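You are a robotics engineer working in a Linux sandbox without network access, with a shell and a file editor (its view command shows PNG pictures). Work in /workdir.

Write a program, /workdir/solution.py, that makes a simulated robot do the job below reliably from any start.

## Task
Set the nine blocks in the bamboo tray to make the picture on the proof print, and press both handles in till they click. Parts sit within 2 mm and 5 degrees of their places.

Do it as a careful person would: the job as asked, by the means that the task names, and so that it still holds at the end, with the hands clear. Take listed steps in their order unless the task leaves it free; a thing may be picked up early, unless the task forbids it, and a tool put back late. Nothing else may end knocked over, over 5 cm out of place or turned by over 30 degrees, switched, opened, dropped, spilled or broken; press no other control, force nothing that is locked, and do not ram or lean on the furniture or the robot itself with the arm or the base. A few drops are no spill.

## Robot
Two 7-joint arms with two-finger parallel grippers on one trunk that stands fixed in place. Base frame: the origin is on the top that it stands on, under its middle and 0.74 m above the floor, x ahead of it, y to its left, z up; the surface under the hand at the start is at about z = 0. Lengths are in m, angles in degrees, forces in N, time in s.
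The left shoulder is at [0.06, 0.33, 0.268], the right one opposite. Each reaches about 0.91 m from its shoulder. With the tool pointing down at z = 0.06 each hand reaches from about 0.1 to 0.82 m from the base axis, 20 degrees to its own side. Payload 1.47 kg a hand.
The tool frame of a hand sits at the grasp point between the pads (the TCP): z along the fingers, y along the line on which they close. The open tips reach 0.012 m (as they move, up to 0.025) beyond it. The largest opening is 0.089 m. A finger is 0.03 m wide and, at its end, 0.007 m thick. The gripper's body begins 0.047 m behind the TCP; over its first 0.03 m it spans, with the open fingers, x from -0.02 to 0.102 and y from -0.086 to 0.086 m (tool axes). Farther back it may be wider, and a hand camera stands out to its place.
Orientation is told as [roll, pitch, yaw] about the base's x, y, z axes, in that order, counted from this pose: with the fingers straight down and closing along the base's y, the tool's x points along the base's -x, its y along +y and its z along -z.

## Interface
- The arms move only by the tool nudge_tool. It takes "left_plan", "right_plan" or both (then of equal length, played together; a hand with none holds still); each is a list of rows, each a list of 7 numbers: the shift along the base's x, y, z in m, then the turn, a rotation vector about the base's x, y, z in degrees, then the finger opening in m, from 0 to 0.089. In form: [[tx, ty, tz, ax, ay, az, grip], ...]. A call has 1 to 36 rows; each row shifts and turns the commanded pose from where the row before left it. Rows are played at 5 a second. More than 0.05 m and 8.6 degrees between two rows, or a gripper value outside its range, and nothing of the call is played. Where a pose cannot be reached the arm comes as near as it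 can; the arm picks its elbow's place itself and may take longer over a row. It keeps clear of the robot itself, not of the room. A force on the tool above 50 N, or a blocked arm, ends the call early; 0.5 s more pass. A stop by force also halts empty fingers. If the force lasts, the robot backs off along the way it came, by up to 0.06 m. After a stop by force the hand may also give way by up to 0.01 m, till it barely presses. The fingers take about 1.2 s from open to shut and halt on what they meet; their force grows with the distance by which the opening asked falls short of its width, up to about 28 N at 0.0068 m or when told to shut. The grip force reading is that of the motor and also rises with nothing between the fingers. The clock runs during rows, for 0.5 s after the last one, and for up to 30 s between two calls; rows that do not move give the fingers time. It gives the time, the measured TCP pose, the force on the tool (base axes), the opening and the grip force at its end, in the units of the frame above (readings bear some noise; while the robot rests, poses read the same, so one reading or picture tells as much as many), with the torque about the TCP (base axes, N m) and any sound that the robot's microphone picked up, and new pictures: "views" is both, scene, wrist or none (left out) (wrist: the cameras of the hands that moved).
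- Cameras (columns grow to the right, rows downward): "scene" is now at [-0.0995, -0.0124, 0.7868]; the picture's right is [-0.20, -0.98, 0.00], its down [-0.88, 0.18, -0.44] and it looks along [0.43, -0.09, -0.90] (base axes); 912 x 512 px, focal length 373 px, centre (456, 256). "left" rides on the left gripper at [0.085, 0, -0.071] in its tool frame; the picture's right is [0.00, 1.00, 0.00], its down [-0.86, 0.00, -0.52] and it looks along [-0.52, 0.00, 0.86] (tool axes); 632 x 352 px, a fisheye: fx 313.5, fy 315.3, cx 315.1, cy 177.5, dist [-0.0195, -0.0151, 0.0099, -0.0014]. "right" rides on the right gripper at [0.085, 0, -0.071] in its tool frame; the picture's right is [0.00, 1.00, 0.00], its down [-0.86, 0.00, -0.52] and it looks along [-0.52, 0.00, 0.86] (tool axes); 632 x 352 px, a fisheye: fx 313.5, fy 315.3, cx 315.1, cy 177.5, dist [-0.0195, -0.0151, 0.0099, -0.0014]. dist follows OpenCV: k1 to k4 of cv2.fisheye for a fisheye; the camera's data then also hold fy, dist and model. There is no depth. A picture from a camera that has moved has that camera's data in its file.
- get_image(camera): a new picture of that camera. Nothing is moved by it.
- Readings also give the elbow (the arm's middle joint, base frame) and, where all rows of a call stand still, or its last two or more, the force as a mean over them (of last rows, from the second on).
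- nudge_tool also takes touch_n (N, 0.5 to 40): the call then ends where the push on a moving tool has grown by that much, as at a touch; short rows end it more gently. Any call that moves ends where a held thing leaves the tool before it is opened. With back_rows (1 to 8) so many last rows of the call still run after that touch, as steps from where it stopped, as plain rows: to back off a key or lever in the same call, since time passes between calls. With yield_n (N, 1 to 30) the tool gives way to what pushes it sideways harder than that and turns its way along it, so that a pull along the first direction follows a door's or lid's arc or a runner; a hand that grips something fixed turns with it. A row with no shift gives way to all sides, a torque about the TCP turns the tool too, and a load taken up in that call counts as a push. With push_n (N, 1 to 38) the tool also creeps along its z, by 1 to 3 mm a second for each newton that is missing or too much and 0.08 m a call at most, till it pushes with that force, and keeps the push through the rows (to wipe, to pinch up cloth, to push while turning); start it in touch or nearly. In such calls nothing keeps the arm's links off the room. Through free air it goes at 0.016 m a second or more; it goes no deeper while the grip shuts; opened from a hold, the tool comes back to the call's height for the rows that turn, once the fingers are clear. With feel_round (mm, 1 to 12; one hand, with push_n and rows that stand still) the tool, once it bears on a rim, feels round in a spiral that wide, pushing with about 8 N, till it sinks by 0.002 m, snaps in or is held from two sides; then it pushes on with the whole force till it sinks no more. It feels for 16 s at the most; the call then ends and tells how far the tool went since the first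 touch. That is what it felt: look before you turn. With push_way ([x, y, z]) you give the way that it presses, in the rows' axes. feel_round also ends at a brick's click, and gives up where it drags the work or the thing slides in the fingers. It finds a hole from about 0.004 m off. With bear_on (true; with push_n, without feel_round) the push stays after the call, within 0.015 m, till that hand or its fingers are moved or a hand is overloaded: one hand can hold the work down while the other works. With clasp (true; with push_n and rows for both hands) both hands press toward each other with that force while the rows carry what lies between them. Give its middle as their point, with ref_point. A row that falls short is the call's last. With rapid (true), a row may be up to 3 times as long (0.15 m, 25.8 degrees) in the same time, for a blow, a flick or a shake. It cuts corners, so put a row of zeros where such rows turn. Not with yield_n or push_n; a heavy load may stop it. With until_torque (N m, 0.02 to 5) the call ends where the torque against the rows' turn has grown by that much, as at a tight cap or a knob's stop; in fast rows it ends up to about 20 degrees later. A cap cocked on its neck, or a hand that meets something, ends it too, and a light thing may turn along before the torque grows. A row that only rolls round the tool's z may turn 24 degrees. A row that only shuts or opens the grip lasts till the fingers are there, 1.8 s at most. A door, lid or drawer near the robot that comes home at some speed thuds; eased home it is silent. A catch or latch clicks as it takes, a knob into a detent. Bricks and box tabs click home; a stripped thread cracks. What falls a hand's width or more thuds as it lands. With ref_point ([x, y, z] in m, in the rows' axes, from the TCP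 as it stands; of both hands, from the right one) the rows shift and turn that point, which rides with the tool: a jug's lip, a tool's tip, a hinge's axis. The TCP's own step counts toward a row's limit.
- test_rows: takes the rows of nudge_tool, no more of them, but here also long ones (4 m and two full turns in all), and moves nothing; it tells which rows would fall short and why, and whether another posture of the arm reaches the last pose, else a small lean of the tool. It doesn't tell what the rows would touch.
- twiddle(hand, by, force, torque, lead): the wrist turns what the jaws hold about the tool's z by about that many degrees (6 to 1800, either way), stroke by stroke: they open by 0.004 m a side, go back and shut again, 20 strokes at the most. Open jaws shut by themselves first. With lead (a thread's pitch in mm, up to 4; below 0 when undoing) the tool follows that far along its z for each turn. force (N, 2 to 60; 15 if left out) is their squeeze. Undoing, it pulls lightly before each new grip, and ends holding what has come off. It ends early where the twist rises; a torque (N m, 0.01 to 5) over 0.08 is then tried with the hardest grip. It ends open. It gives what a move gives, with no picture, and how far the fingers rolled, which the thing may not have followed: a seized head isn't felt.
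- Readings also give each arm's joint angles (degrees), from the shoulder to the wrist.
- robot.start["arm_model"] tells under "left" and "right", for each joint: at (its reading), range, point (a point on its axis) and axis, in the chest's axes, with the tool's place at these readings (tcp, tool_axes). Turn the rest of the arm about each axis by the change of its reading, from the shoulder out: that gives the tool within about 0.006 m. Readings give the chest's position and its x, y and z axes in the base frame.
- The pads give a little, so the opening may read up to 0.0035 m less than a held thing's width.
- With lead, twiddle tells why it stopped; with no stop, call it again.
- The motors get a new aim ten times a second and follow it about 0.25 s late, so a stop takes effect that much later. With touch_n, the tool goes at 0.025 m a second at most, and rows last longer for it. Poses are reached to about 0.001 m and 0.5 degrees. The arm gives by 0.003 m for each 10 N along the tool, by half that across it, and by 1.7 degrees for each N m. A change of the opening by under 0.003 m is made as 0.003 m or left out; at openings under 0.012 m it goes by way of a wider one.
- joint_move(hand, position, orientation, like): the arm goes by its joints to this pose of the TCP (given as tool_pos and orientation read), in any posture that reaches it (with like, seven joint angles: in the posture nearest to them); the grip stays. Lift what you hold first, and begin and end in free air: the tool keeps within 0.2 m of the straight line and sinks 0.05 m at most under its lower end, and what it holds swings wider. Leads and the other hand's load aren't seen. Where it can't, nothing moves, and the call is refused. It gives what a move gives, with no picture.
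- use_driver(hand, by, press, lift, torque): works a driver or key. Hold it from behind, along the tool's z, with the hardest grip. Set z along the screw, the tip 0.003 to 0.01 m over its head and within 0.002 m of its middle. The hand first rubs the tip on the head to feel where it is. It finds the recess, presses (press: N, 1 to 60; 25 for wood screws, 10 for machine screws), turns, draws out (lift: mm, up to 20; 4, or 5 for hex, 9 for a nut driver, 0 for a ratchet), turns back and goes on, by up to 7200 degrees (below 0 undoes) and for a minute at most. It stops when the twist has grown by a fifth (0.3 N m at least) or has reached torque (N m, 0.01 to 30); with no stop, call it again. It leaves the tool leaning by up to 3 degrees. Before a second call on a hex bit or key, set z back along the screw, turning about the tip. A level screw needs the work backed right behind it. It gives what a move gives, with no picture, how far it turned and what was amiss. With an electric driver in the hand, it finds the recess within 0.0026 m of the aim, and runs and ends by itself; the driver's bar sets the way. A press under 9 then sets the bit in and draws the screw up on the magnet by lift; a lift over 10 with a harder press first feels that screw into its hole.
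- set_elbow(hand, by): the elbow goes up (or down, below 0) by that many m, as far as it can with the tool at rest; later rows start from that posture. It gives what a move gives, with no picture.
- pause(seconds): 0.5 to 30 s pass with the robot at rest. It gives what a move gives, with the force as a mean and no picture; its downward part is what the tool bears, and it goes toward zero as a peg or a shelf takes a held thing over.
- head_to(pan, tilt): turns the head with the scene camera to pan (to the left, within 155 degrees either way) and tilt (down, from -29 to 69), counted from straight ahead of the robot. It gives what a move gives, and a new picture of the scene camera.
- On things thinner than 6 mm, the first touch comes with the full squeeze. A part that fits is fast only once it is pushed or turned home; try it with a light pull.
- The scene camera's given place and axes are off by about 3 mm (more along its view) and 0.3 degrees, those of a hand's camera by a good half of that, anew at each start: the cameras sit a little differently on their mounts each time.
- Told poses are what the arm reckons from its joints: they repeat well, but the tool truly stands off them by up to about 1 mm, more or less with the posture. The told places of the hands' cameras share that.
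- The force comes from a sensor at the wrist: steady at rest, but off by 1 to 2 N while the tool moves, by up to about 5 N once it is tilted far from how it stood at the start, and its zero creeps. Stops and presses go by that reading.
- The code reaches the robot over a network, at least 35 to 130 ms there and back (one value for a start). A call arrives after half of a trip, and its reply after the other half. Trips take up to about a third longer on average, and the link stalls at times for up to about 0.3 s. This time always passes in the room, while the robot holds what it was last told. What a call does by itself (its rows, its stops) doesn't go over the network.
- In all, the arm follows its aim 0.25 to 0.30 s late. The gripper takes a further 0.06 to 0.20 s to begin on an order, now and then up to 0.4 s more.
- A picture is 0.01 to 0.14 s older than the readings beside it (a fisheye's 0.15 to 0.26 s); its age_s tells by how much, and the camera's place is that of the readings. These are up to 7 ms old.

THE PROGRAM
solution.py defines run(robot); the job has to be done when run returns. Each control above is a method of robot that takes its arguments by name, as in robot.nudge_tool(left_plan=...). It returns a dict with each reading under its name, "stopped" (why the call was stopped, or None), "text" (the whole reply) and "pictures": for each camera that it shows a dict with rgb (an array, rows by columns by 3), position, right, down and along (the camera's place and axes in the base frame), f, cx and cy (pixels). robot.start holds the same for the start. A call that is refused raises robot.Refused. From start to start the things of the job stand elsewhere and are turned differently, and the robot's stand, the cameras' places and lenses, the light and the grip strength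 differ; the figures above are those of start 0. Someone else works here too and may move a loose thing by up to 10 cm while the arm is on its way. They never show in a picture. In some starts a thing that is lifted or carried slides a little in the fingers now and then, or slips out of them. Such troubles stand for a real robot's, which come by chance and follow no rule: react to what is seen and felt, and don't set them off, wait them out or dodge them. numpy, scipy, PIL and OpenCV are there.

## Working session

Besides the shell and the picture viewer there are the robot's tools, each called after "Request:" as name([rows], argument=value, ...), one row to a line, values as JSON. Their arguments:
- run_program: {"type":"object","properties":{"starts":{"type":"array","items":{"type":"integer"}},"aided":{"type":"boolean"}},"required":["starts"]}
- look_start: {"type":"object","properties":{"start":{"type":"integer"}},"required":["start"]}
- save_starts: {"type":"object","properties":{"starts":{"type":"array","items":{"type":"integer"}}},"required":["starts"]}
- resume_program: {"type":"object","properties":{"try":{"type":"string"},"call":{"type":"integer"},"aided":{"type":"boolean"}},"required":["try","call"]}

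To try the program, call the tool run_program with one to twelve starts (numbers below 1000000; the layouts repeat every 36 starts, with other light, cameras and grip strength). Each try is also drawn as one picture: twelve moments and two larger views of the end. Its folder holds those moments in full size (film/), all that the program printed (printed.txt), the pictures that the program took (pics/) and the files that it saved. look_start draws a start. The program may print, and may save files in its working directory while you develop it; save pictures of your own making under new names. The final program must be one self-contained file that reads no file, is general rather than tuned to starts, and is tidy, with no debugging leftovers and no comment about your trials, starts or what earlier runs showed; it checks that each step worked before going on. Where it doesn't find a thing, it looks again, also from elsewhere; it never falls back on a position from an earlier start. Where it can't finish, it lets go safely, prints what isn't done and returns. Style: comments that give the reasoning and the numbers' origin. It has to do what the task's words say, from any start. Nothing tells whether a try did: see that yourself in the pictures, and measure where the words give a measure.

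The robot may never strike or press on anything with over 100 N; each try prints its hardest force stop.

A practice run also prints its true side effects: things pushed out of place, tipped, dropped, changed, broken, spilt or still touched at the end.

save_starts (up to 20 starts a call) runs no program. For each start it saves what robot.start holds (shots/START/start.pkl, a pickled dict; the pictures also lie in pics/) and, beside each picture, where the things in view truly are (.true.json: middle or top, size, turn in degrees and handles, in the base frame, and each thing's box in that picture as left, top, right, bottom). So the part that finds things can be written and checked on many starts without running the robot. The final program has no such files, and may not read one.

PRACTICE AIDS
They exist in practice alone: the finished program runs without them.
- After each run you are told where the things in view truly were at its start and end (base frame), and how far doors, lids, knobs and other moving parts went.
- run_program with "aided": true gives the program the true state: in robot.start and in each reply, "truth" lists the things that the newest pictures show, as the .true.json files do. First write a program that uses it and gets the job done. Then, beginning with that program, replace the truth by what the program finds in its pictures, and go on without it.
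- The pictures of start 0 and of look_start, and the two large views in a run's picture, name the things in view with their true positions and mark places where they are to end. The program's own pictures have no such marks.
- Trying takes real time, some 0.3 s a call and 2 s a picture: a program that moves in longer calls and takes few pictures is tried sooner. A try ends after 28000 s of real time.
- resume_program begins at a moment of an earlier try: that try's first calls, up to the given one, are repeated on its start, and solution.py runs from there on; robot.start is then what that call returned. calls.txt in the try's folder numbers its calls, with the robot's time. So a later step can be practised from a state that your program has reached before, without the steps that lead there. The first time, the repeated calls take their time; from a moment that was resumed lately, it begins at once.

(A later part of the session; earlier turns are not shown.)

```bash
cd /workdir && cat src/p4_scene.py; cat dev.py exp0.py mk.sh build.py st.py
```

```text
# ------------------------------------------------------------------------------------------
# Keeping track of what lies where
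# ------------------------------------------------------------------------------------------
MOUNT = pose(CAMERA_AT, CAMERA_AXES)
TABLE = Solids([(pose((0, 0, -.5)), np.array([2, 2, .5]))])
# The floors of pockets and holes, the ribs between the pockets, and the rims.
TRAY_SUPPORTS = [(pose((x, y, top - .005)), np.array([dx, dy, .005])) for x, y, top, dx, dy in (
    (0, 0, -POCKET_DEPTH, .09, .09), (0, 0, -LOOSE_DEPTH, .12, .09), *(box for s in (-1, 1) for box in (
        (s * PITCH / 2, 0, 0, .0045, .09), (0, s * PITCH / 2, 0, .09, .0045), (0, s * .091, 0, .12, .0055),
        (s * .0925, 0, 0, .007, .09), (s * HOLE_X, 0, 0, .013, .028))))]
PARKED = np.array([.27, .36, .40])       # of the left hand: high, and over its own side
# Patches of the table that together take in all that the hands can reach, from right to left.
PATCHES = [(.30, -.33), (.45, -.45), (.08, -.17), (.33, -.05), (.30, .22), (.08, .15), (.42, .36)]
MORE_PATCHES = [(.15, -.52), (.52, -.20), (.15, 0), (.50, .10), (.15, .45), (-.05, -.17), (-.05, .17)]


class Scene(Mover):
    def __init__(self, robot):
        super().__init__(robot)
        self.print, self.tray, self.board = Print(), make_tray(), make_board()
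        self.tiles, self.handles, self.back = {}, [Handle(1), Handle(2)], Back()
        self.table = lattice((0, .5), (-.52, .52))       # what the hands start over is surely free
        self.walls, self.setbacks, self.chance = Solids(), [], np.random.default_rng(0)
        pictures = robot.start['pictures']
        self.gains = {arm: white_balance(pictures[arm.side]['rgb']) for arm in self.arms}
        self.offsets = {arm: mount_error(View(pictures[arm.side]), arm.tool) for arm in self.arms}
        self.views = {}
        for arm in self.arms:
            self.take_in(arm, pictures[arm.side])

    @property
    def blocks(self):
        return [self.tiles[place] for place in sorted(self.tiles)]

    @property
    def things(self):
        return [self.print, self.tray, self.board, *self.blocks, *self.handles, self.back]

    # -- what is in the way ---------------------------------------------------------------
    def parts(self, *but):
        return sum((thing.solids() for thing in self.things if thing.pose is not None and thing not in but), Solids())

    def screens(self, but=None):
        """What may hide a thing. The tray is taken smaller, so that it doesn't hide what touches
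        it; what hides the tray from within is its own cargo."""
        return sum((thing.solids(-.004 * (thing is self.tray)) for thing in self.things if not thing.missing
                    and thing not in (but, self.board) and (thing.seat is None or but is not self.tray)), Solids())

    def supports(self, but=None):
        """What things rest on, drawn in by the error of its place, and clear of the pegs' holes."""
        boxes = []
        if not self.board.missing:
            holder, board = self.board.solids().boxes
            boxes += [(holder[0], HOLDER - (.003, .026, 0)), (holder[0] @ pose(-PEG_LENGTH * Z), HOLDER),
                      (board[0], BOARD - (.003, .003, 0))]
        if not self.tray.missing:
            boxes += moved_boxes(self.tray.pose, TRAY_SUPPORTS)
            boxes += [(block.pose, BLOCK - (.003, .003, 0)) for block in self.blocks
                      if block.seat is not None and block is not but]
        return TABLE + Solids(boxes)

    def room(self, arm, other_parked=False):
        """All that stands higher than the parts, the other arm included."""
        other = self.other(arm)
        room = TABLE + self.walls + MAST + Solids(balls=other.column_balls())
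        if self.print.pose is not None:
            room += self.print.solids(.005)
        if other_parked and not self.parked(other):
            return room + Solids(balls=[*PARKED * (1, other.outward, 1) + .14 * Z, .13])
        return room + other.solids() + (other.load.solids() if other.load else Solids())

    def own_screens(self, arm, T):
        """The parts of the robot that can block a camera's sight, with its tool at T."""
        linkage = finger_balls(arm.width)
        return MAST + Solids(moved_boxes(T, [(at, half + .002) for at, half in finger_boxes(arm.width)]), np.vstack(
            [moved_balls(T, linkage[linkage[:, 3] > 0]), self.left.column_balls(), self.right.column_balls()]))

    # -- pictures -------------------------------------------------------------------------
    def snap(self, arm):
        """A picture from where the hand is. It is up to 0.26 s old, hence the pause."""
        self.call('pause', seconds=.5)
        return self.take_in(arm, self.robot.get_image(camera=arm.side)['pictures'][arm.side])

    def take_in(self, arm, picture):
        view = self.views[arm] = View(picture, self.gains[arm], self.offsets[arm], self.own_screens(arm, arm.tool)
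                                      + self.other(arm).solids() + Solids(balls=arm.arm_balls(arm.q)[0][0]))
        self.study(view)
        if view.eye[2] > .25:
            self.note_walls(view)
        return view

    def study(self, view):
        """Check all that should be in the picture, and search it for all that is missing."""
        top = functools.cache(lambda: TopView(view, .022, self.print.solids() if not self.print.missing else Solids()))
        for thing in (self.print, self.tray, self.board):
            if not self.follow(thing, view):
                self.choose(thing, view, thing.guesses(view, top()), .008)
        if self.board.missing:       # the parts' distance is told by what they lie on
            return
        lost = [block for block in self.blocks if not self.follow(block, view)]
        patches = painted_patches(view, top(), self.back, self.supports()) if lost else []
        for block, guesses in block_guesses(view, patches, lost).items():
            self.choose(block, view, guesses, .005)
        wanted = any(block.missing for block in lost) or self.back.in_hand is not None
        if not (wanted and self.follow(self.back, view)):
            self.back.pose, self.back.missing = None, True
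            self.choose(self.back, view, self.back.guesses(view, patches) if wanted else [], .005)
        for handle in [handle for handle in self.handles if not self.follow(handle, view)]:
            self.choose(handle, view, handle.guesses(view, top()), .005)

    def follow(self, thing, view):
        """Fit a thing anew where it was; False if it has to be searched for."""
        if thing.seat is not None:
            thing.pose = self.tray.pose @ thing.seat
        if thing.seat is not None or thing.in_hand is not None:
            return True
        if thing.pose is None:
            return False
        if view.pixel(thing.pose[:3, 3]) > FAR or not view.frames(apply(thing.pose, thing.outline[:, :3])).any():
            return not thing.missing
        T, quality, shown = thing.check(thing.pose, view, self.screens(thing), self.supports(), .004)
        if quality > thing.sure:
            self.accept(thing, T, view)
        elif thing in (self.print, self.board):      # they are kept clear of till they show elsewhere
            return shown < .4
        elif shown > .4 if thing is self.tray else shown > .8 and view.blur(T[:3, 3]) < SHARP:
            thing.missing = True
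        return not thing.missing

    def choose(self, thing, view, guesses, reach):
        """Take the best of the guesses, if it is good and no part like it is known to be there."""
        rivals = self.blocks if thing is self.back else self.handles if thing in self.handles else []
        taken = view.project(np.reshape([apply(other.pose, other.heart) for other in rivals
                                         if other is not thing and not other.missing], (-1, 3)))

        def free(point):
            return (np.linalg.norm(taken - view.project(point), axis=1) * view.pixel(point) > .01).all()

        found = [thing.check(T, view, self.screens(thing), self.supports(), reach) for T in guesses]
        found = [(quality, T) for T, quality, shown in found if quality > thing.sure + .05 and shown > .25
                 and (view.pixel(T[:3, 3]) < FAR or thing is self.print) and free(apply(T, thing.heart))]
        if found:
            self.accept(thing, max(found, key=lambda entry: entry[0])[1], view)

    def accept(self, thing, T, view):
        """Take the pose over, unless it only repeats one from a much nearer view."""
        if thing is self.tray:
            # It looks the same both ways round: keep to one, at first the one that has the
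            # picture's top away from the robot.
            upward = X if thing.pose is None else thing.pose[:3, 1]
            T = T if T[:3, 1] @ upward >= 0 else T @ turn(Z, 180)
        if thing is self.board:
            T = levelled(T, HOLDER_TOP)
        blur = view.pixel(T[:3, 3]) if thing in (self.print, self.tray, self.board) else view.blur(T[:3, 3])
        if blur < max(1.3 * thing.blur, .0009) or apart(T, thing.pose)[0] > 7 * blur:
            thing.pose, thing.blur = T, blur
        thing.missing, thing.seen_in = False, view

    def cut_tiles(self, view):
        """Learn each block's looks from its tile, where that is seen whole."""
        T, quality, _ = self.print.check(self.print.pose, view, Solids(), None, .004)
        for row, column in set(itertools.product(range(3), repeat=2)) - set(self.tiles):
            points = apply(T, face_points(48, TILE / 2) + ((column - 1) * TILE, (1 - row) * TILE, 0))
            if quality > self.print.sure and view.sees(points.reshape(-1, 3)).all():
                self.tiles[row, column] = Block(row, column, view.sample(points))

    def note_walls(self, view):
        """Walls stand at the table's edges. So the arms keep over what has been seen to be
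        table, within its nearest straight bounds to the right, ahead and to the left, and 5 cm
        short of those, since joint_move may stray from a planned way."""
        top = TopView(view, 0, self.screens())
        wood = (np.linalg.norm(chroma(blurred(top.rgb, 1)) - WOOD, axis=-1) < .08) & (top.seen > 0)
        wood = cv2.erode(np.uint8(wood), np.ones((5, 5)), borderValue=0) > 0
        self.table = cv2.convexHull(np.float32(np.vstack([self.table, top.points[wood][:, :2]])))[:, 0]
        self.walls = Solids()
        for side in (-90, 0, 90):
            ways = [flat(.25, .3 * np.sign(side), 0, side + angle) for angle in range(-15, 16)]
            extents = [((self.table - way[:2, 3]) @ way[:2, 0]).max() for way in ways]
            self.walls += Solids([(ways[np.argmin(extents)] @ pose((min(extents) + .45) * X), np.array([.5, 2, 2]))])

    # -- getting about --------------------------------------------------------------------
    def shun(self, arm, T):
        """A cost for poses like those at which something went wrong before."""
        gaps = np.reshape([apart(T, where) for which, where in self.setbacks if which is arm], (-1, 2))
        return 400 * np.exp(-((gaps / (.03, 14)) ** 2).sum(1)).sum()

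    def lowest(self, arm, T=None):
        balls = moved_balls(arm.tool if T is None else T, arm.hand_balls())
        return (balls[:, 2] - balls[:, 3]).min()

    def rise(self, arm):
        """Draw the hand back, the way that its fingers point, till it is clear of the other
        hand and over all the parts."""
        other = self.other(arm)
        beside = other.solids() + (other.load.solids() if other.load else Solids())
        if beside.gap(moved_balls(arm.tool, arm.hand_balls())) < ARM_GAP:
            self.line(arm, arm.aim @ pose(-.07 * Z), .01, touch_n=15)
        back = -arm.aim[:3, 2] if tilt(-arm.aim[:3, 2]) < 40 else Z
        if self.lowest(arm) < CRUISE - .005:
            self.line(arm, shifted(arm.aim, back * (CRUISE - self.lowest(arm)) / back[2]), .012)

    def go(self, arm, *poses, onward=lambda q: 0):
        """Bring the tool to the first pose, in a posture from which it can go on to the others.
        onward gives what postures will cost after that."""
        self.rise(arm)
        try:
            for tries_left in (2, 1, 0):
                room = self.room(arm)
                q, cost = arm.approach(poses, room, arm.hand_balls())
                if not len(q):
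                    raise Trouble(f'the {arm.side} arm has no posture for it')
                route = arm.route(q, cost + onward(q) + self.chance.uniform(0, 150 * (2 - tries_left), len(q)), room)
                if len(route) == 2 and np.abs(route[1] - route[0]).max() < 15:
                    self.line(arm, poses[0])
                    break
                try:
                    self.swing(arm, route)
                    break
                except Trouble:
                    if not tries_left:
                        raise
            if apart(arm.tool, poses[0])[0] > .005:
                raise Trouble(f'the {arm.side} arm fell short')
        except Trouble:
            self.setbacks.append((arm, poses[0]))
            raise

    def parked(self, arm):
        return np.linalg.norm(arm.tool[:3, 3] - PARKED * (1, arm.outward, 1)) < .02

    def park(self, arm):
        place = PARKED * (1, arm.outward, 1)
        if not self.parked(arm):
            self.rise(arm)
            room, hand = self.room(arm), arm.hand_balls()
            self.go(arm, min((flat(*place, yaw) @ pose(R=DOWN) for yaw in range(0, 360, 45)),
                             key=lambda T: arm.effort(*arm.postures(T, room, hand)) + self.shun(arm, T)))

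    def using(self, arm, point):
        """The cost of working there with this arm: the other one has to be parked, and a reach
        far across to its side is cramped."""
        return 80 * (not self.parked(self.other(arm))) + 800 * max(-arm.outward * point[1] - .05, 0)

    def aim_camera(self, points, distance, ways):
        """Bring a free hand to where its camera sees the points from one of the ways, and return
        its arm; None if there is no such place."""
        middle, options = points.mean(0), []
        for arm in [arm for arm in self.arms if not arm.load]:
            other = self.other(arm)
            room, hand = self.room(arm, not other.load), arm.hand_balls()
            screens = self.print.solids(-.005) if not self.print.missing else Solids()
            screens += other.solids() if other.load else Solids()
            for way, roll in itertools.product(ways, range(0, 360, 45)):
                right = unit(np.cross(Y, way))
                # Aimed 8 degrees low, as the fingers fill the picture's lower part.
                camera = pose(middle + distance * way, np.c_[right, np.cross(right, way), -way])
                camera = camera @ turn(Z, roll) @ turn(X, -8)
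                T = camera @ inv(MOUNT)
                if tilt(-T[:3, 2]) < 65 and room.gap(moved_balls(T, hand)) > .02 and self.lowest(arm, T) > CRUISE:
                    seen = self.views[arm].changed(pose=camera, blocked=self.own_screens(arm, T)).sees(points, screens)
                    options.append((arm.effort(*arm.postures(T, room, hand)) + 1200 * (1 - seen.mean())
                                    + self.shun(arm, T) + self.using(arm, middle), arm, T))
        for cost, arm, T in sorted(options, key=lambda option: option[0])[:12:4]:
            if cost < np.inf:
                try:
                    if not self.other(arm).load:
                        self.park(self.other(arm))
                    self.go(arm, T)
                except Trouble:
                    continue
                return arm
        return None

    def look_at(self, points, distance, ways=None):
        """Straight from above the lamps glare off the blocks, so a view leans by 22 degrees."""
        ways = ways or [apply(turn(Z, angle + self.chance.uniform(0, 60)) @ turn(Y, 22), Z) for angle in range(0, 360, 60)]
        arm = self.aim_camera(points, distance, ways)
        return arm and self.snap(arm)

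    def look_over(self, x, y, distance=.33):
        return self.look_at(lattice(*[(-.07, 0, .07)] * 2, [.02]) + (x, y, 0), distance)

    def read_print(self):
        """Find the print and learn its tiles. The hands first go up to where they pass over it."""
        for arm in self.arms:
            self.line(arm, shifted(arm.tool, (.38 - arm.tool[2, 3]) * Z), .04)
        for angle, arm in itertools.product((0, 40, -80), self.arms):
            if self.print.missing:
                self.line(arm, pose(arm.aim[:3, 3], turn(Z, angle)[:3, :3] @ arm.aim[:3, :3]))
                self.snap(arm)
        for lean in (0, 15, -15, 0):
            if self.print.pose is not None and len(self.tiles) < 9:
                points = [((column - 1 + dx) * TILE, (1 - row + dy) * TILE, .002) for dx, dy in lattice(*[(-.6, .6)] * 2)
                          for row, column in set(itertools.product(range(3), repeat=2)) - set(self.tiles)]
                view = self.look_at(apply(self.print.pose, points), .34, [(self.print.pose @ turn(Y, lean))[:3, 2]])
                if view:
                    self.cut_tiles(view)
        if len(self.tiles) < 9:
            raise Trouble('the proof print could not be read')

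    def survey(self):
        for x, y in PATCHES:
            self.look_over(x, y)

    def find(self, thing):
        """Look where it was, from far enough to take in 10 cm all round; then everywhere."""
        places = PATCHES + MORE_PATCHES
        if thing.pose is not None:
            last = thing.pose[:2, 3]
            places = [last, last] + sorted(places, key=lambda place: np.linalg.norm(place - last))
        for place in places:
            # A block may be the one that lies face down, which is found in the search for it.
            if thing.missing and thing is not self.back and (self.back.missing or thing not in self.blocks):
                self.look_over(*place, .3)
        return not thing.missing

# ======================= development hooks (not part of the final program) =======================
import pickle, time, sys
np.set_printoptions(precision=3, suppress=True, linewidth=220)
LOG = open('log.txt', 'w')
COL = 'blue white yellow green red orange teal purple pink'.split()
S = {}
def log(*a):
    print('%6.1f' % S.get('t', 0), *a, file=LOG, flush=True)
def dd(A, B): return np.round(difference(A, B) * [1e3, 1e3, 1e3, 57.3, 57.3, 57.3], 1)
def short(t):
    n = t.name
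    return COL[(int(n[13]) - 1) * 3 + int(n[-1]) - 1] if n.startswith('block in') else 'back' if 'face' in n else n
def yw(T): return np.degrees(np.arctan2(-T[0, 1], T[1, 1]))
def ps(T): return '(%.4f %.4f %.4f y%.1f t%.1f)' % (*T[:3, 3], yw(T), tilt(T[:3, 2]))
def truth_err(t, T):
    tr = S.get('truth') or []
    key = {'print': None, 'tray': 'bamboo tray', 'board': None}.get(t.name, 'tray handle' if 'handle' in t.name else short(t) + ' picture block')
    c = [x for x in tr if x['name'] == key or short(t) == 'back' and 'block' in x['name']]
    if not c: return ''
    x = min(c, key=lambda x: np.linalg.norm(x['centre'] - T[:3, 3]))
    e = (T[:3, 3] - x['centre'] - (.008 * Z if t.name == 'tray' else 0)) * 1e3
    return 'err %.1f %.1f %.1f yaw %.1f tilt %.0f' % (*e, (yw(T) - x['yaw'] + 90) % 180 - 90, x['tilt'])
class Spy:
    def __init__(self, robot): self.r = robot; self.start = robot.start; self.Refused = robot.Refused
    def __getattr__(self, control):
        def f(**a):
            S['n'] = S.get('n', 0) + 1
            try: r = getattr(self.r, control)(**a)
            except self.Refused as e:
                if control == 'joint_move':
                    h = a['hand'] + '_joint angles'; S.setdefault('jm', []).append((a['hand'], S['last'][h], a['like'], None, str(e), 0))
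                    log('  REFUSED', S['n'], a['hand'], str(e)[:22], 'from', S['last'][h], 'like', np.round(a['like']))
                else: log('  REFUSED', S['n'], control, e)
                raise
            if r.get('truth'): S['truth'] = r['truth']
            if control == 'get_image': return r
            if control == 'joint_move':
                h = a['hand'] + '_joint angles'; dq = np.abs(np.subtract(r[h], a['like'])).max()
                S.setdefault('jm', []).append((a['hand'], S['last'][h] if 'last' in S else None, a['like'], r[h], r['stopped'], r['time'] - S.get('t', 0)))
                pickle.dump(S['jm'], open('jm.pkl', 'wb'))
                if dq > 20 and not r['stopped']: log('  POSTURE', S['n'], a['hand'], 'from', S['last'][h], 'like', np.round(a['like']), 'got', r[h], '%.1fs' % (r['time'] - S['t']))
            S['t'] = r['time']; S['last'] = r
            extra = [l for l in r['text'].split('\n') if 'heard' in l or 'short' in l]
            if (r['stopped'] and 'as much as was asked' not in str(r['stopped'])) or extra:
                log('  CALL', S['n'], control, extra, str(r['stopped'])[:110], r['left_tool_pos'], r['right_tool_pos'])
            return r
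        return f
_take = Scene.take_in
def take_in(self, arm, picture):
    k = S['k'] = S.get('k', -1) + 1
    before = {t: (t.pose, t.missing) for t in self.things}; t0 = time.process_time()
    v = _take(self, arm, picture); v.k = k
    ch = []
    for t in self.things:
        p, m = before.get(t, (None, True))
        if t.missing and not m: ch.append('LOST ' + short(t))
        elif not t.missing and t.in_hand is None and t.seat is None and (m or p is None or apart(p, t.pose)[0] > .006):
            ch.append(('found ' if m else 'MOVED %.0f ' % (1e3 * apart(p, t.pose)[0])) + short(t) + ps(t.pose) + truth_err(t, t.pose))
    log('view', k, 'call', S.get('n', 0), arm.side, 'eye', v.eye, '%.1fs' % (time.process_time() - t0), *ch)
    pickle.dump(dict(pic={a: (cv2.imencode('.png', b)[1] if a == 'rgb' else b) for a, b in picture.items()}, gains=self.gains[arm], offset=self.offsets[arm], side=arm.side, tool=arm.tool, width=arm.width,
                     blocked=(v.blocked.boxes, v.blocked.balls), truth=S.get('truth'),
                     things={short(t): (t.pose, t.missing, t.in_hand, t.seat) for t in self.things}), open('v%03d.pkl' % k, 'wb'))
    return v
Scene.take_in = take_in
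_init = Trouble.__init__
def tinit(self, *a):
    Exception.__init__(self, *a); log('  TROUBLE', *a); S.setdefault('tr', []).append(str(a[0]))
Trouble.__init__ = tinit; Slip.__init__ = tinit
def wrap(name, before=None, after=None):
    f = getattr(Job, name)
    def g(self, *a, **k):
        if before: before(self, *a)
        r = f(self, *a, **k)
        if after: after(self, r, *a)
        return r
    setattr(Job, name, g)
def gs(g): return 'cost %.0f yaw %.0f lean %.0f at %s open %.3f' % (g.cost, np.degrees(np.arctan2(g.at[1, 1], g.at[0, 1])), tilt(-g.at[:3, 2]), g.at[:3, 3], g.opening)
wrap('pick', before=lambda s, p: log('== PICK', short(p)))
wrap('close_on', before=lambda s, a, p, g: log('  close_on', a.side, short(p), ps(p.pose), truth_err(p, p.pose), gs(g)), after=lambda s, r, a, p, g: abs(a.width - p.width) > .0008 and log('  held width', a.width))
wrap('touch_down', after=lambda s, r, a, T, b: log('  touch z %.4f' % a.tool[2, 3], 'off', dd(T, a.tool), 'F', a.force, S['last']['stopped'] is not None))
def _lb(s, a, *v): S['ih'] = a.load.in_hand
wrap('fit_load', before=_lb, after=lambda s, r, a, *v: log('  in hand change', dd(S['ih'], a.load.in_hand), truth_err(a.load, a.load.pose), 'tray', ps(s.tray.pose)))
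wrap('report', before=lambda s, a, p, off, h: log('  OFF', np.round(off * [1e3, 1e3, 1e3, 57.3, 57.3, 57.3], 2)) if a else log('  PROUD', np.round(1e3 * np.array(list(h.values())), 1)))
wrap('drag_free', before=lambda s, p: log('  DRAG', short(p), ps(p.pose), truth_err(p, p.pose)), after=lambda s, r, p: log('  dragged to', ps(p.pose)))
wrap('note_seat', before=lambda s, p, seat: log('  SEAT' if seat is not None else '  UNSEAT', short(p), truth_err(p, s.tray.pose @ seat) if seat is not None else ''))
wrap('drops_in', after=lambda s, r, a, seat: log('  drops in', r))
wrap('inspect', before=lambda s: log('== INSPECT'))
wrap('hold_tray', after=lambda s, r, a, seat: log('  HOLD jut %.0f' % (1e3 * (abs((inv(s.board.pose) @ s.tray.pose @ seat)[1, 3]) - BOARD[1])), a.side, ps(a.tool), a.force))
wrap('hand_over', before=lambda s, a: log('  HANDOVER from', a.side), after=lambda s, r, a: log('  handed; width', r.width, 'F', r.force))
wrap('set_aside', before=lambda s, a: log('  SET ASIDE', short(a.load)))
wrap('press_home', before=lambda s, a, p, q: log('  PRESS', ps(p.pose), truth_err(p, p.pose)))
_run = run
TIME_LIMIT = 2200
def run(robot):
    t0 = time.time(); _run(Spy(robot))
    c = collections.Counter(re.sub(r'block in row \d, column \d', 'block', re.sub(r'handle \d', 'handle', t)).replace('the ', '')[:30] for t in S.get('tr', []))
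    log('END views', S['k'], 'real %.0f' % (time.time() - t0), dict(c))
python3 build.py solution.py src/p1_geometry.py src/p2_vision.py src/p3_motion.py src/p4_scene.py src/p5_task.py dev.py $1 && python3 -c "import ast;ast.parse(open('solution.py').read())"
import sys
def build(parts,out='solution.py'):
    open(out,'w').write('\n\n'.join(open(p).read().strip('\n')+'\n' for p in parts))
if __name__=='__main__':
    build(sys.argv[2:],sys.argv[1])
import sys,glob,re
for f in sorted(glob.glob('/workdir/runs/%s_*/log.txt'%sys.argv[1]),key=lambda f:int(f.split('start')[1].split('/')[0])):
    print('---',f.split('/')[-2])
    for l in open(f):
        if re.search(sys.argv[2] if len(sys.argv)>2 else 'END|POSTURE|PROUD|HOLD|DRAG|UNSEAT|limit|blocked|Traceback',l): print(l.strip()[:int(sys.argv[3]) if len(sys.argv)>3 else 260])
```

```bash
cd /workdir && cp -r src src_ctx7 && python3 st.py 021 'END' 400; grep -n -E "REFUSED|TROUBLE|POSTURE|CALL|== PICK" runs/021_start14/log.txt | cut -c1-260 | head -90
```

```text
--- 021_start0
995.3 END views 76 real 1417 {'block slipped out of fingers': 2, 'right arm came out in another ': 1, 'no clear way for right arm': 2, 'joint_move was refused: it fou': 2}
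--- 021_start3
921.7 END views 81 real 1345 {'block slipped out of fingers': 1, 'joint_move was refused: it fou': 1, 'right arm came out in another ': 1}
--- 021_start8
951.8 END views 81 real 1351 {'block does not go in': 1, 'right arm came out in another ': 2, 'no clear way for right arm': 1}
--- 021_start10
1185.6 END views 112 real 1602 {'block that lies face down is n': 1, 'block slipped out of fingers': 2, 'block does not go in': 1, 'fingers missed block': 1, 'joint_move was refused: it fou': 2}
--- 021_start12
996.6 END views 92 real 1395 {'left arm came out in another p': 1, 'block slipped out of fingers': 3, 'right arm stopped on its way: ': 1, 'block that lies face down is n': 1, 'no clear way for right arm': 2}
--- 021_start13
1001.4 END views 90 real 1426 {'block does not go in': 1, 'handle is not seen in fingers': 1}
--- 021_start14
1037.7 END views 83 real 1444 {'right arm came out in another ': 2, 'block slipped out of fingers': 2, 'no clear way for right arm': 1, 'joint_move was refused: it fou': 8, 'left arm stopped on its way: N': 4, 'left arm came out in another p': 1, 'nudge_tool was refused: row 1 ': 2, 'hands could not get at handle': 1}
--- 021_start15
896.6 END views 76 real 1281 {'block slipped out of fingers': 1}
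--- 021_start16
963.4 END views 79 real 1395 {'no clear way for right arm': 1, 'right arm came out in another ': 1}
--- 021_start17
1081.5 END views 91 real 1524 {'right arm has no posture for i': 1, 'block slipped out of fingers': 2, 'tray is not where it was': 2, 'block that lies face down slip': 2, 'joint_move was refused: it fou': 2, 'right arm came out in another ': 1}
--- 021_start18
910.1 END views 77 real 1313 {'no clear way for right arm': 1}
--- 021_start34
1039.1 END views 83 real 1462 {'block does not go in': 1, 'joint_move was refused: it fou': 2, 'right arm stopped on its way: ': 1, 'right arm fell short': 1}
11:  71.7 == PICK teal
12:  74.7   POSTURE 35 right from [-35.4, -50.7, 12.8, 126.4, 10.2, 103.3, -114.9] like [-42. -40.  32. 128. -62.  17. -66.] got [4.6, -29.9, 3.8, 125.7, -86.7, 41.9, -56.2] 3.0s
13:  77.7   TROUBLE the right arm came out in another posture
26: 122.3 == PICK green
39: 172.7 == PICK blue
52: 219.1 == PICK orange
65: 270.8 == PICK yellow
82: 321.6 == PICK pink
95: 367.4 == PICK red
108: 414.4 == PICK white
114: 439.5   CALL 311 nudge_tool [] stopped in row 1 (left hand): the held thing left the tool; the commanded pose is now the measured one [0.3786, -0.0012, 0.0659] [0.2698, -0.36, 0.3995]
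115: 439.5   TROUBLE the block in row 1, column 2 slipped out of the fingers
117: 444.0 == PICK purple
121: 467.9   CALL 331 joint_move [] stopped (left hand): the held thing left the tool; the commanded pose is now the measured one [0.3473, 0.1436, 0.1129] [0.2696, -0.3602, 0.3994]
122: 467.9   TROUBLE the block in row 3, column 2 slipped out of the fingers
124: 471.2 == PICK white
137: 511.9 == PICK purple
153: 646.5 == PICK handle 1
164: 712.4   TROUBLE no clear way for the right arm
173: 740.2   CALL 504 nudge_tool ['heard: snap'] stopped in row 8 (left hand): the force on the tool changed by as much as was asked; the commanded pose now li [0.3145, 0.1095, 0.0876] [0.3438, -0.018, 0.1246]
175: 742.4 == PICK handle 2
176: 753.2   REFUSED 510 left it found no way there; from [-0.9, -1.9, 63.9, 131.8, 8.8, 56.3, 76.3] like [ 27.  29.  57. 112. -23.  62. 142.]
177: 753.2   TROUBLE joint_move was refused: it found no way there; nothing moved
178: 759.5   CALL 511 nudge_tool ['left hand out of reach, approached as far as the arm can: row 28 (row 28: the arm would meet the other arm; short by 0.004 m and 1.0 degrees)'] None [0.1559, -0.1387, 0.1204] [0.27, -0.3601, 0.3998]
179: 759.5   TROUBLE the left arm stopped on its way: None
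184: 782.1   REFUSED 529 left it found no way there; from [16.8, 42.4, 72.5, 111.2, -38.2, 68.5, -27.2] like [ 10.  35.  75. 120. -36.  60.  61.]
185: 782.1   TROUBLE joint_move was refused: it found no way there; nothing moved
186: 790.5   REFUSED 531 left it found no way there; from [7.1, 45.0, 81.2, 118.4, -46.2, 66.2, 67.6] like [  4.  27.  77. 128. -35.  51. 150.]
187: 790.5   TROUBLE joint_move was refused: it found no way there; nothing moved
188: 795.7   CALL 532 nudge_tool ['left hand out of reach, approached as far as the arm can: row 19 (row 19: the arm would meet the other arm; short by 0.001 m and 3.0 degrees)'] None [0.1561, -0.1216, 0.1145] [0.27, -0.3601, 0.3996]
189: 795.7   TROUBLE the left arm stopped on its way: None
190: 795.7   REFUSED 533 left it found no way there; from [4.1, 78.7, 98.5, 120.1, -74.3, 91.9, 136.6] like [ -1.  54.  89. 125. -59.  70. 166.]
191: 795.7   TROUBLE joint_move was refused: it found no way there; nothing moved
192: 802.7   TROUBLE the left arm stopped on its way: None
193: 802.7   REFUSED 535 left it found no way there; from [2.0, 77.5, 97.8, 121.5, -74.0, 89.7, 152.0] like [ -0.  45.  86. 126. -53.  63. 162.]
194: 802.7   TROUBLE joint_move was refused: it found no way there; nothing moved
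195: 809.9   TROUBLE the left arm stopped on its way: None
196: 809.9   REFUSED 537 left it found no way there; from [1.1, 76.7, 97.6, 122.5, -74.9, 88.7, 161.7] like [  2.  80.  99. 123. -76.  91.  78.]
197: 809.9   TROUBLE joint_move was refused: it found no way there; nothing moved
198: 816.8   CALL 538 nudge_tool ['left hand out of reach, approached as far as the arm can: row 17 (row 17: the arm would meet the other arm; short by 0.0 m and 3.0 degrees)'] None [0.1658, -0.1158, 0.1106] [0.27, -0.3601, 0.3996]
199: 816.8   TROUBLE the left arm came out in another posture
200: 816.8   REFUSED 539 left it found no way there; from [-0.5, 57.0, 89.8, 124.0, -61.8, 72.0, 116.5] like [  1.  70.  95. 124. -70.  83.  55.]
201: 816.8   TROUBLE joint_move was refused: it found no way there; nothing moved
202: 816.8   REFUSED 540 nudge_tool row 1 steps farther than a row can; nothing moved
203: 816.8   TROUBLE nudge_tool was refused: row 1 steps farther than a row can; nothing moved
204: 816.8   REFUSED 541 left it found no way there; from [-0.5, 57.0, 89.8, 124.0, -61.8, 72.0, 116.5] like [  1.  70.  95. 124. -70.  83.  55.]
205: 816.8   TROUBLE joint_move was refused: it found no way there; nothing moved
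206: 816.8   REFUSED 542 nudge_tool row 1 steps farther than a row can; nothing moved
207: 816.8   TROUBLE nudge_tool was refused: row 1 steps farther than a row can; nothing moved
208: 816.8   TROUBLE the hands could not get at the handle 2
209: 816.8 == PICK handle 2
210: 830.5   POSTURE 547 right from [94.1, 66.8, -152.8, 123.2, 28.5, 118.1, -105.2] like [ 112.   60. -138.  132.  -24.   58.  -85.] got [65.9, -41.8, -30.1, 125.0, -85.0, 128.6, -47.4] 3.7s
211: 834.2   TROUBLE the right arm came out in another posture
232: 932.0   CALL 608 nudge_tool ['heard: snap'] stopped in row 12 (left hand): the force on the tool changed by as much as was asked; the commanded pose now l [0.3149, -0.1073, 0.0879] [0.3443, -0.2348, 0.1243]
```

Request:
look_start(start=17)

```text
time: 0.0
left_tool_pos: [0.4647, 0.422, 0.2567]
left_orientation: [0.0, 0.0, 0.0]
left_ft_force: [0.0, 0.0, 0.0]
left_torque: [0.0, 0.0, 0.0]
left_grip_width: 0.0888
left_gripper_force: 0.0
left_joint angles: [-57.9, -15.6, 41.1, 124.2, 11.0, 68.1, 157.9]
left_elbow: [0.0681, 0.2771, 0.5611]
right_tool_pos: [0.4625, 0.0141, 0.3564]
right_orientation: [0.0, 0.0, 0.0]
right_ft_force: [0.0, 0.0, 0.0]
right_torque: [0.0, 0.0, 0.0]
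right_grip_width: 0.0888
right_gripper_force: 0.0
right_joint angles: [30.9, 11.1, 11.1, 82.4, -2.1, 86.7, -138.0]
right_elbow: [0.1469, -0.2658, 0.546]
chest position: [0.0001, 0.0001, 0.2681]
chest axes: [[1.0, 0.0, 0.0], [0.0, 1.0, 0.0], [0.0, 0.0, 1.0]]
pictures: runs/022_start17/pics/000_scene.png, runs/022_start17/pics/000_right.png, runs/022_start17/pics/000_left.png
```

```bash
cd /workdir && cat src/p1_geometry.py
```

```text
import collections
import contextlib
import copy
import functools
import itertools
import re

import cv2
import numpy as np
from scipy.sparse.csgraph import dijkstra
from scipy.spatial.distance import cdist
from scipy.spatial.transform import Rotation

# ------------------------------------------------------------------------------------------
# The parts, in m, as measured in rectified close-up pictures
# ------------------------------------------------------------------------------------------
BLOCK = np.array([.023, .023, .006])     # half sizes; a block's frame is at its middle, with the
#                                          picture on +z, its right along +x and its top along +y
FACE = .0228                             # half width of that picture
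TRAY = np.array([.124, .098, .008])      # half sizes; the tray's frame is on its top face
POCKET, PITCH, POCKET_DEPTH = .0236, .060, .004          # half width: 0.6 mm of play a side
HOLE_X, HOLE_Y, HOLE_R = .108, .040, .00425
BOARD = np.array([.350, .125, .0055])    # half sizes; the board's frame is on top of the holder,
HOLDER = np.array([.0445, .054, .005])   # a plate with four holes near the board's +x end
HOLDER_AT, HOLDER_HOLE_X = .290, .028
BOARD_TOP = 2 * BOARD[2]
HOLDER_TOP, TRAY_TOP = BOARD_TOP + 2 * HOLDER[2], BOARD_TOP + 2 * TRAY[2]
# The print is a square card that leans back; its frame is at the middle of its picture.
TILE, CARD, CARD_ABOVE, PRINT_HEIGHT, PRINT_SLOPE = .082, .150, .011, .124, 60
# A handle's frame is at its middle, y along the bar, z up when it stands.
BAR_AT, BAR, BAR_ROUND = np.array([0, 0, .0155]), np.array([.007, .052, .0065]), .002
POST_Z, POST = -.0025, np.array([.0068, .0068, .0115])
PEG_R, PEG_LENGTH, HANDLE_FOOT = .004, .008, -.022
LOOSE_DEPTH = .007                       # how far the pegs go in before the catch resists

X, Y, Z = np.eye(3)
DOWN = np.diag([-1., 1., -1.])           # the tool's axes at orientation [0, 0, 0]


# ------------------------------------------------------------------------------------------
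# Poses (4 x 4 matrices) and solids
# ------------------------------------------------------------------------------------------
def pose(p=(0, 0, 0), R=np.eye(3)):
    T = np.eye(4)
    T[:3, :3], T[:3, 3] = R, p
    return T


def turn(axis, degrees):
    """A pose that only turns about an axis through the origin."""
    return pose(R=Rotation.from_rotvec(np.radians(degrees) * np.asarray(axis, float)).as_matrix())


def flat(x, y, z, yaw):
    return pose((x, y, z)) @ turn(Z, yaw)


def levelled(T, z):
    return flat(*T[:2, 3], z, np.degrees(np.arctan2(T[1, 0], T[0, 0])))


def squared(R):
    """The nearest pose that is made of quarter turns."""
    return pose(R=max(Rotation.create_group('O').as_matrix(), key=lambda Q: (Q * R).sum()))


def inv(T):
    return pose(-T[:3, 3] @ T[:3, :3], T[:3, :3].T)


def apply(T, points):
    """Points (n, 3) under one pose, or under each of a stack of poses."""
    return np.asarray(points) @ np.swapaxes(T[..., :3, :3], -1, -2) + (
        T[:3, 3] if T.ndim == 2 else T[..., None, :3, 3])


def shifted(T, by):
    return pose(by) @ T


def varied(T, x):
    """T shifted by x[:3] and turned about its own origin by the rotation vector x[3:] (rad)."""
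    return pose(T[:3, 3] + x[:3], Rotation.from_rotvec(x[3:]).as_matrix() @ T[:3, :3])


def difference(A, B):
    """The x for which varied(A, x) is B."""
    return np.r_[B[:3, 3] - A[:3, 3], Rotation.from_matrix(B[:3, :3] @ A[:3, :3].T).as_rotvec()]


def apart(A, B):
    """Distance (m) and angle (degrees) between two poses."""
    d = difference(A, B)
    return np.linalg.norm(d[:3]), np.degrees(np.linalg.norm(d[3:]))


def tilt(axis):
    """Degrees between a unit vector and straight up."""
    return np.degrees(np.arccos(np.clip(axis[2], -1, 1)))


def unit(v):
    return v / np.maximum(np.linalg.norm(v, axis=-1, keepdims=True), 1e-12)


def lattice(*axes):
    return np.array(list(itertools.product(*axes)), float)


def ball_row(a, b, radius, n):
    return np.c_[np.linspace(a, b, n), np.full(n, radius)]


def dots(points):
    """Points as balls (x, y, z, radius) of no size."""
    return np.c_[points, np.zeros(len(points))]


def moved_balls(T, balls):
    centres = apply(T, balls[:, :3])
    return np.concatenate([centres, np.broadcast_to(balls[:, 3:], centres.shape[:-1] + (1,))], -1)


def moved_boxes(T, boxes):
    return [(T @ at, half) for at, half in boxes]


class Solids:
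    """Boxes (pose, half sizes) and balls that stand in the way of a hand, or of a view."""

    def __init__(self, boxes=(), balls=()):
        self.boxes, self.balls = list(boxes), np.reshape(balls, (-1, 4))
        poses = np.reshape([inv(T) for T, _ in self.boxes], (-1, 4, 4))
        self.into = poses[:, :3].transpose(2, 1, 0).reshape(4, 3 * len(poses))
        self.half = np.reshape([half for _, half in self.boxes], (-1, 3)).T

    def __add__(self, other):
        return Solids(self.boxes + other.boxes, np.vstack([self.balls, other.balls]))

    def local(self, points):
        """The points in the frame of each box, as (points, 3, boxes)."""
        return (points @ self.into[:3] + self.into[3]).reshape(len(points), *self.half.shape)

    def gap(self, balls):
        """The least distance to any solid, for each set (..., n, 4) of balls."""
        every = balls.reshape(-1, 4)
        d = np.abs(self.local(every[:, :3])) - self.half
        to_boxes = np.sqrt((np.maximum(d, 0) ** 2).sum(1)) + np.minimum(d.max(1), 0)
        to_balls = cdist(every[:, :3], self.balls[:, :3]) - self.balls[:, 3]
        least = np.minimum(to_boxes.min(1, initial=1), to_balls.min(1, initial=1))
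        return (least - every[:, 3]).reshape(balls.shape[:-1]).min(-1)

    def headroom(self, points):
        """How far each set (..., n, 3) of points could sink before it meets a level box."""
        local = self.local(points.reshape(-1, 3))
        over = (np.abs(local[:, :2]) < self.half[:2]).all(1)
        return np.where(over, local[:, 2] - self.half[2], 1).reshape(*points.shape[:-2], -1).min(-1)

    def hide(self, eye, points):
        """For each point: does the line from the eye to it pass through a solid?"""
        start = self.local(eye[None])
        way = self.local(points) - start + 1e-12
        a, b = (-self.half - start) / way, (self.half - start) / way
        enters, leaves = np.minimum(a, b).max(1), np.maximum(a, b).min(1)
        to = self.balls[:, :3] - eye
        along = unit(points - eye) @ to.T
        near = np.clip(along, 0, np.linalg.norm(points - eye, axis=1, keepdims=True))
        return (((enters < leaves) & (enters < 1) & (leaves > 0)).any(1)
                | ((to ** 2).sum(1) - 2 * near * along + near ** 2 < self.balls[:, 3] ** 2).any(1))


# ------------------------------------------------------------------------------------------
# The robot's shape and kinematics
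# ------------------------------------------------------------------------------------------
# Link offsets: robot.start["arm_model"] wound back to all joints at zero, where the axes
# are z, y, z, y, z, y, z. The left arm counts its z joints the other way round.
UPPER, FORE, WRIST = np.array([[.0525, 0, .293], [-.0775, 0, .3425], [-.076, 0, .2468]])
FLIP = np.diag([-1., -1., 1.])
CAMERA_AT = np.array([.085, 0, -.071])                   # in the tool's frame
CAMERA_AXES = np.array([[0, 1, 0], [-.8564, 0, -.5163], [-.5163, 0, .8564]]).T

# Outlines as balls (x, y, z, radius), laid over side views of the robot. These are links 2 to 6
# of the right arm, each in its own frame; the left arm is its mirror image.
LINK_BALLS = [
    np.vstack([ball_row((0, .07, 0), (0, .07, .11), .049, 3), [[0, .03, 0, .05], [0, .02, .115, .05]]]),
    np.vstack([ball_row((0, 0, .16), (.015, 0, .225), .048, 2), [[.0525, .005, .293, .054]]]),
    np.vstack([ball_row((0, -.075, 0), (-.0775, -.075, .085), .049, 3),
               ball_row((-.0775, -.025, .085), (-.0775, 0, .145), .048, 2)]),
    np.vstack([ball_row((0, 0, -.15), (0, -.015, -.11), .043, 2),
               ball_row((0, -.05, -.07), (0, -.058, 0), .037, 3)]),
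    np.vstack([ball_row((-.076, 0, .075), (-.076, 0, -.015), .043, 4),
               [[-.035, 0, .01, .045], [0, 0, 0, .038]]])]
BODY_BALLS = np.vstack([ball_row((0, -.032, -.068), (0, .032, -.068), .027, 4),
                        ball_row((0, -.022, -.100), (0, .022, -.100), .035, 3),
                        ball_row((0, -.014, -.135), (0, .014, -.135), .040, 2),
                        ball_row((-.043, 0, -.092), (-.043, 0, -.110), .019, 2),
                        ball_row((.048, 0, -.113), (.072, 0, -.098), .012, 3),
                        [[.093, 0, -.081, .021]]])
# The mast between the arms: a foot, a bracket that juts forward and a pole that leans back.
MAST = Solids([(pose((-.016, 0, .096)), np.array([.094, .026, .014]))],
              np.vstack([ball_row((0, 0, 0), (0, 0, .035), .053, 3),
                         ball_row((0, 0, .1), (-.16, 0, .72), .024, 26),
                         ball_row((-.15, 0, .72), (-.12, 0, .85), .085, 3)]))


def tip_reach(width):
    """How far the finger tips stand beyond the TCP (touched down on the table at each opening)."""
    return float(np.interp(width, [0, .014, .030, .046, .058, .070, .089],
                           [.0250, .0252, .0250, .0235, .0215, .0188, .0123]))


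def finger_boxes(width):
    """The fingers in the tool's frame: a thin end, and a thicker part 8 mm farther back."""
    tip = tip_reach(width)
    return [box for s in (-1, 1) for box in (
        (pose((0, s * (width / 2 + .0035), tip - .020)), np.array([.015, .0035, .020])),
        (pose((0, s * (width / 2 + .0060), tip - .026)), np.array([.015, .0060, .018])))]


def finger_balls(width):
    """Points on the fingers' edges, and balls on their linkages, in the tool's frame."""
    tip, inner = tip_reach(width), width / 2
    across = np.linspace(-.015, .015, 7)
    points = np.vstack([lattice(across[1:-1], (inner, inner + .007), [tip]),
                        lattice(across[::6], (inner, inner + .007), [tip - .002]),
                        lattice(across[::2], (inner, inner + .012), tip - np.array([.009, .02, .035]))])
    knuckle = (0, np.interp(width, [.014, .059, .089], [.046, .064, .074]),
               np.interp(width, [.014, .059, .089], [-.046, -.056, -.067]))
    one = np.vstack([dots(points), ball_row((0, inner + .009, tip - .05), knuckle, .014, 3)])
    return np.vstack([one, one * [1, -1, 1, 1]])


def axis_turns(axis, angles):
    """A stack of rotation matrices about the y (1) or z (2) axis."""
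    i, j = (2, 0) if axis == 1 else (0, 1)
    R = np.zeros((len(angles), 3, 3))
    R[:, axis, axis] = 1
    R[:, i, i] = R[:, j, j] = np.cos(angles)
    R[:, j, i] = np.sin(angles)
    R[:, i, j] = -R[:, j, i]
    return R


def stacked(p, R):
    T = np.tile(np.eye(4), (len(R), 1, 1))
    T[:, :3, :3], T[:, :3, 3] = R, p
    return T


class Kinematics:
    """One arm. Joint angles are in degrees, as the robot reads them."""

    def __init__(self, side, start):
        model = start['arm_model'][side]
        self.shoulder = np.add(start['chest position'], model['point'][0])
        self.signs = np.where(np.arange(7) % 2 == 0, np.sign(model['axis'][0][2]), 1.)
        self.low, self.high = np.array(model['range']).T
        self.link_balls = [balls * [1, self.signs[0], 1, 1] for balls in LINK_BALLS]

    def links(self, q):
        """Poses of links 2 to 6 and of the tool, for postures (n, 7)."""
        a = np.radians(np.atleast_2d(q) * self.signs).T
        R = list(itertools.accumulate((axis_turns(2 - j % 2, a[j]) for j in range(7)), np.matmul))
        elbow = self.shoulder + R[2] @ UPPER
        wrist = elbow + R[3] @ FORE
        return [stacked(p, r) for p, r in (
            (self.shoulder, R[1]), (self.shoulder, R[2]), (elbow, R[3]), (wrist, R[4]),
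            (wrist, R[5]), (wrist + R[5] @ WRIST, R[6] @ FLIP))]

    def solve(self, T, step=3.):
        """All postures (n, 7) that reach T, for the last joint in steps. That joint fixes the
        wrist point, its distance the elbow angle, and the right angle between the fifth and
        the sixth axis the elbow's swivel (two ways); the shoulder can follow in two ways."""
        a7 = np.radians(np.arange(self.low[6] + 1, self.high[6], step))
        R6 = T[:3, :3] @ FLIP @ axis_turns(2, -a7)
        reach = T[:3, 3] - R6 @ WRIST - self.shoulder
        upper, fore = np.linalg.norm(UPPER), np.linalg.norm(FORE)
        bend = ((reach ** 2).sum(1) - upper ** 2 - fore ** 2) / (2 * upper * fore)
        a4 = (np.arccos(np.clip(bend, -1, 1)) + np.arctan2(UPPER[0], UPPER[2])
              - np.arctan2(FORE[0], FORE[2]))
        R4 = axis_turns(1, a4)
        local = UPPER + R4 @ FORE
        lean = np.arctan2(local[:, 0], local[:, 2])[:, None]
        n, sixth = unit(reach), R6[:, :, 1]
        c = (n * sixth).sum(1)
        e = unit(sixth - c[:, None] * n)
        k = -c / np.sqrt(1 - c ** 2 + 1e-12) / np.tan(a4 - lean[:, 0])
        possible = (np.abs(bend) < 1) & (np.abs(k) < 1)
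        found = []
        for swivel in (-1, 1):
            m = k[:, None] * e + swivel * np.sqrt(np.clip(1 - k ** 2, 0, 1))[:, None] * np.cross(n, e)
            R3 = np.stack([np.sin(lean) * n + np.cos(lean) * m, np.cross(n, m),
                           np.cos(lean) * n - np.sin(lean) * m], -1)
            R = np.swapaxes(R3 @ R4, 1, 2) @ R6
            a5, a6 = np.arctan2(-R[:, 0, 1], R[:, 1, 1]), np.arctan2(-R[:, 2, 0], R[:, 2, 2])
            for s in (-1, 1):
                a = np.c_[np.arctan2(s * R3[:, 1, 2], s * R3[:, 0, 2]),
                          s * np.arccos(np.clip(R3[:, 2, 2], -1, 1)),
                          np.arctan2(s * R3[:, 2, 1], -s * R3[:, 2, 0]), a4, a5, a6, a7]
                found.append(np.degrees(a[possible]) * self.signs)
        q = np.vstack(found)
        return q[self.slack(q) > 0]

    def slack(self, q):
        """Degrees to the nearest joint limit."""
        return np.minimum(q - self.low, self.high - q).min(-1)

    def arm_balls(self, q):
        """The moving links as balls (postures, balls, 4), and the tool's poses."""
        *links, tool = self.links(q)
        return np.concatenate([moved_balls(*pair) for pair in zip(links, self.link_balls)], 1), tool

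    def column_balls(self):
        """The column that carries the shoulder, all as wide as its flange, and the plugs at its back."""
        foot = self.shoulder * [1, 1, 0]
        return np.vstack([ball_row(foot, foot + .17 * Z, .064, 7), ball_row(foot + .2 * Z, self.shoulder, .049, 3),
                          ball_row(foot + [-.05, 0, .02], foot + [-.08, 0, .02], .032, 2)])
```

View /workdir/runs/022_start17/pics/000_scene.png

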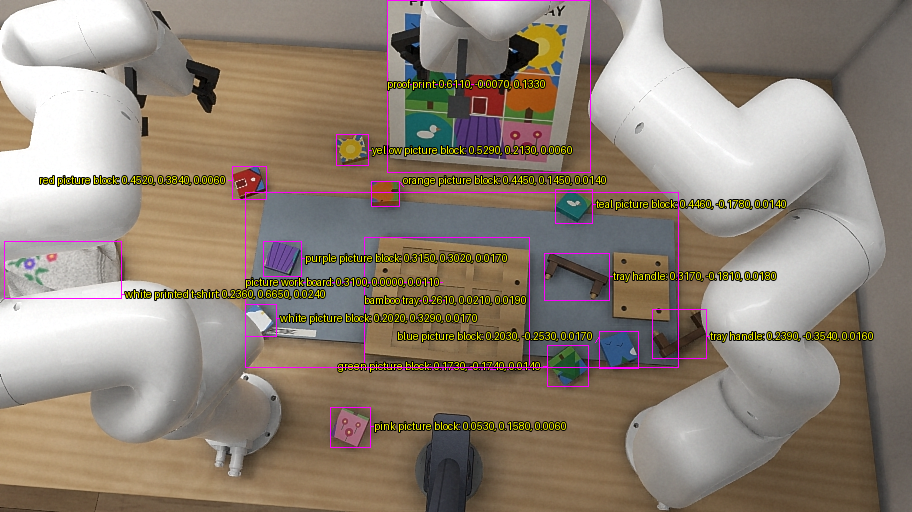

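```bash
cd /workdir && cat rp.py | head -60; cat sv.py; grep -n "^.*view" runs/021_start17/log.txt | head -14 | cut -c1-220
```

```text
from vt import *
exec(compile(open('/workdir/src/p4_scene.py').read(),'p4','exec'))
def scene_at(run,k,prev=True):
    """A Scene with the state before view k (poses from view k-1, seats and loads from k)."""
    v,x=lv(run,k); p=pickle.load(open(f'/workdir/runs/{run}/v{max(k-1,0):03d}.pkl','rb')) if prev else x
    s=Scene.__new__(Scene); s.print,s.tray,s.board=Print(),make_tray(),make_board(); s.handles=[Handle(1),Handle(2)]; s.back=Back()
    s.tiles=get_tiles(run)
    names=dict(zip(['print','tray','board']+COL+['handle 1','handle 2','back'],s.things))
    for n,t in names.items():
        if n in x['things']:
            t.pose,t.missing,t.in_hand,t.seat=x['things'][n]
            if t.in_hand is None and t.seat is None and n in p['things'] and p['things'][n][0] is not None and p['things'][n][2] is None: t.pose,t.missing=p['things'][n][:2]
    s.tray.fill([t for t in s.things if t.seat is not None])
    return s,v,x,names
_T={}
def get_tiles(run):
    if run not in _T:
        for k in range(2,12):
            v,x=lv(run,k+1)
            if 'pink' in x['things']: break
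        v,x=lv(run,k); _T[run]=(v,x['things']['print'][0])
    return {(i//3,i%3):b for i,b in enumerate(tiles_from(*_T[run]))}
def tr(x,name):
    return [t for t in x['truth'] or [] if t['name']==name]
exec(compile(open('/workdir/src/p5_task.py').read(),'p5','exec'))
def job_at(run,k,prev=False):
    """A Job with the state after view k; arms at their start postures unless given."""
    s,v,x,N=scene_at(run,k,prev); d,A=arms(int(run.split('start')[1]))
    J=Job.__new__(Job); vars(J).update(vars(s)); J.arms=J.left,J.right=A['left'],A['right']
    J.walls,J.setbacks,J.chance=Solids(),[],np.random.default_rng(0); J.views={a:v for a in J.arms}
    return J,v,x,N
def ps(T): return '(%.4f %.4f %.4f y%.1f t%.1f)' % (*T[:3, 3], np.degrees(np.arctan2(T[1, 0], T[0, 0])), tilt(T[:3, 2]))
from vt import *
# sv.py run cols scale k...
mont([showv(sys.argv[1],int(k),float(sys.argv[3])) for k in sys.argv[4:]],'tmp/a.jpg',int(sys.argv[2]))
1:   0.0 view 0 call 0 left eye [0.38  0.42  0.323] 4.1s found print(0.5851 -0.0082 0.1226 y-91.1 t60.2)
2:   0.0 view 1 call 0 right eye [0.377 0.014 0.428] 3.1s
3:  17.1 view 2 call 8 right eye [ 0.288 -0.004  0.295] 2.9s
4:  25.4 view 3 call 12 right eye [ 0.258 -0.176  0.219] 2.9s found tray(0.2611 0.0214 0.0270 y-91.2 t0.5)err 0.1 0.4 -0.0 yaw -0.2 tilt 0
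5:  34.4 view 4 call 16 right eye [ 0.304 -0.207  0.327] 7.3s found board(0.3117 -0.2915 0.0210 y-90.3 t0.0) found blue(0.2054 -0.2536 0.0175 y-66.0 t0.9)err 2.4 -0.6 0.5 yaw 0.0 tilt 0 found green(0.1754 -0.1752 0.0139 
6:  46.1 view 5 call 20 right eye [ 0.51  -0.343  0.327] 3.5s found teal(0.4480 -0.1815 0.0141 y-124.9 t14.6)err 2.0 -3.5 0.1 yaw -2.9 tilt 16 found handle 2(0.3192 -0.1835 0.0177 y159.8 t90.0)err 2.2 -2.5 -0.3 yaw 2.8 t
7:  54.8 view 6 call 24 right eye [ 0.199 -0.133  0.326] 1.4s
8:  60.5 view 7 call 27 right eye [ 0.444 -0.098  0.326] 3.4s
9:  76.2 view 8 call 34 left eye [0.276 0.339 0.322] 3.4s found red(0.4531 0.3823 0.0068 y-155.0 t2.3)err 1.1 -1.7 0.8 yaw 0.0 tilt 0 found orange(0.4456 0.1453 0.0141 y9.3 t18.5)err 0.6 0.3 0.1 yaw -0.7 tilt 19 found pu
10:  83.1 view 9 call 37 left eye [0.199 0.173 0.323] 1.2s found white(0.2047 0.3271 0.0182 y-43.0 t4.8)err 2.7 -1.9 1.2 yaw -1.0 tilt 0
11:  87.6 view 10 call 40 left eye [0.315 0.294 0.321] 0.8s found yellow(0.5290 0.2122 0.0061 y109.5 t0.5)err 0.0 -0.8 0.1 yaw -0.5 tilt 0
14: 100.4 view 11 call 47 right eye [ 0.317 -0.2    0.155] 0.3s
15: 103.3 view 12 call 50 right eye [ 0.305 -0.21   0.123] 1.7s MOVED 7 handle 1(0.2356 -0.3500 0.0159 y33.8 t90.1)err -3.4 4.0 -0.1 yaw -89.2 tilt 90
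17: 122.2 view 13 call 60 right eye [0.425 0.076 0.168] 0.5s
```

```bash
cd /workdir && export OMP_NUM_THREADS=1 && python3 sv.py 021_start17 2 1.3 2 8 9 3
```

```text
(no output)
```

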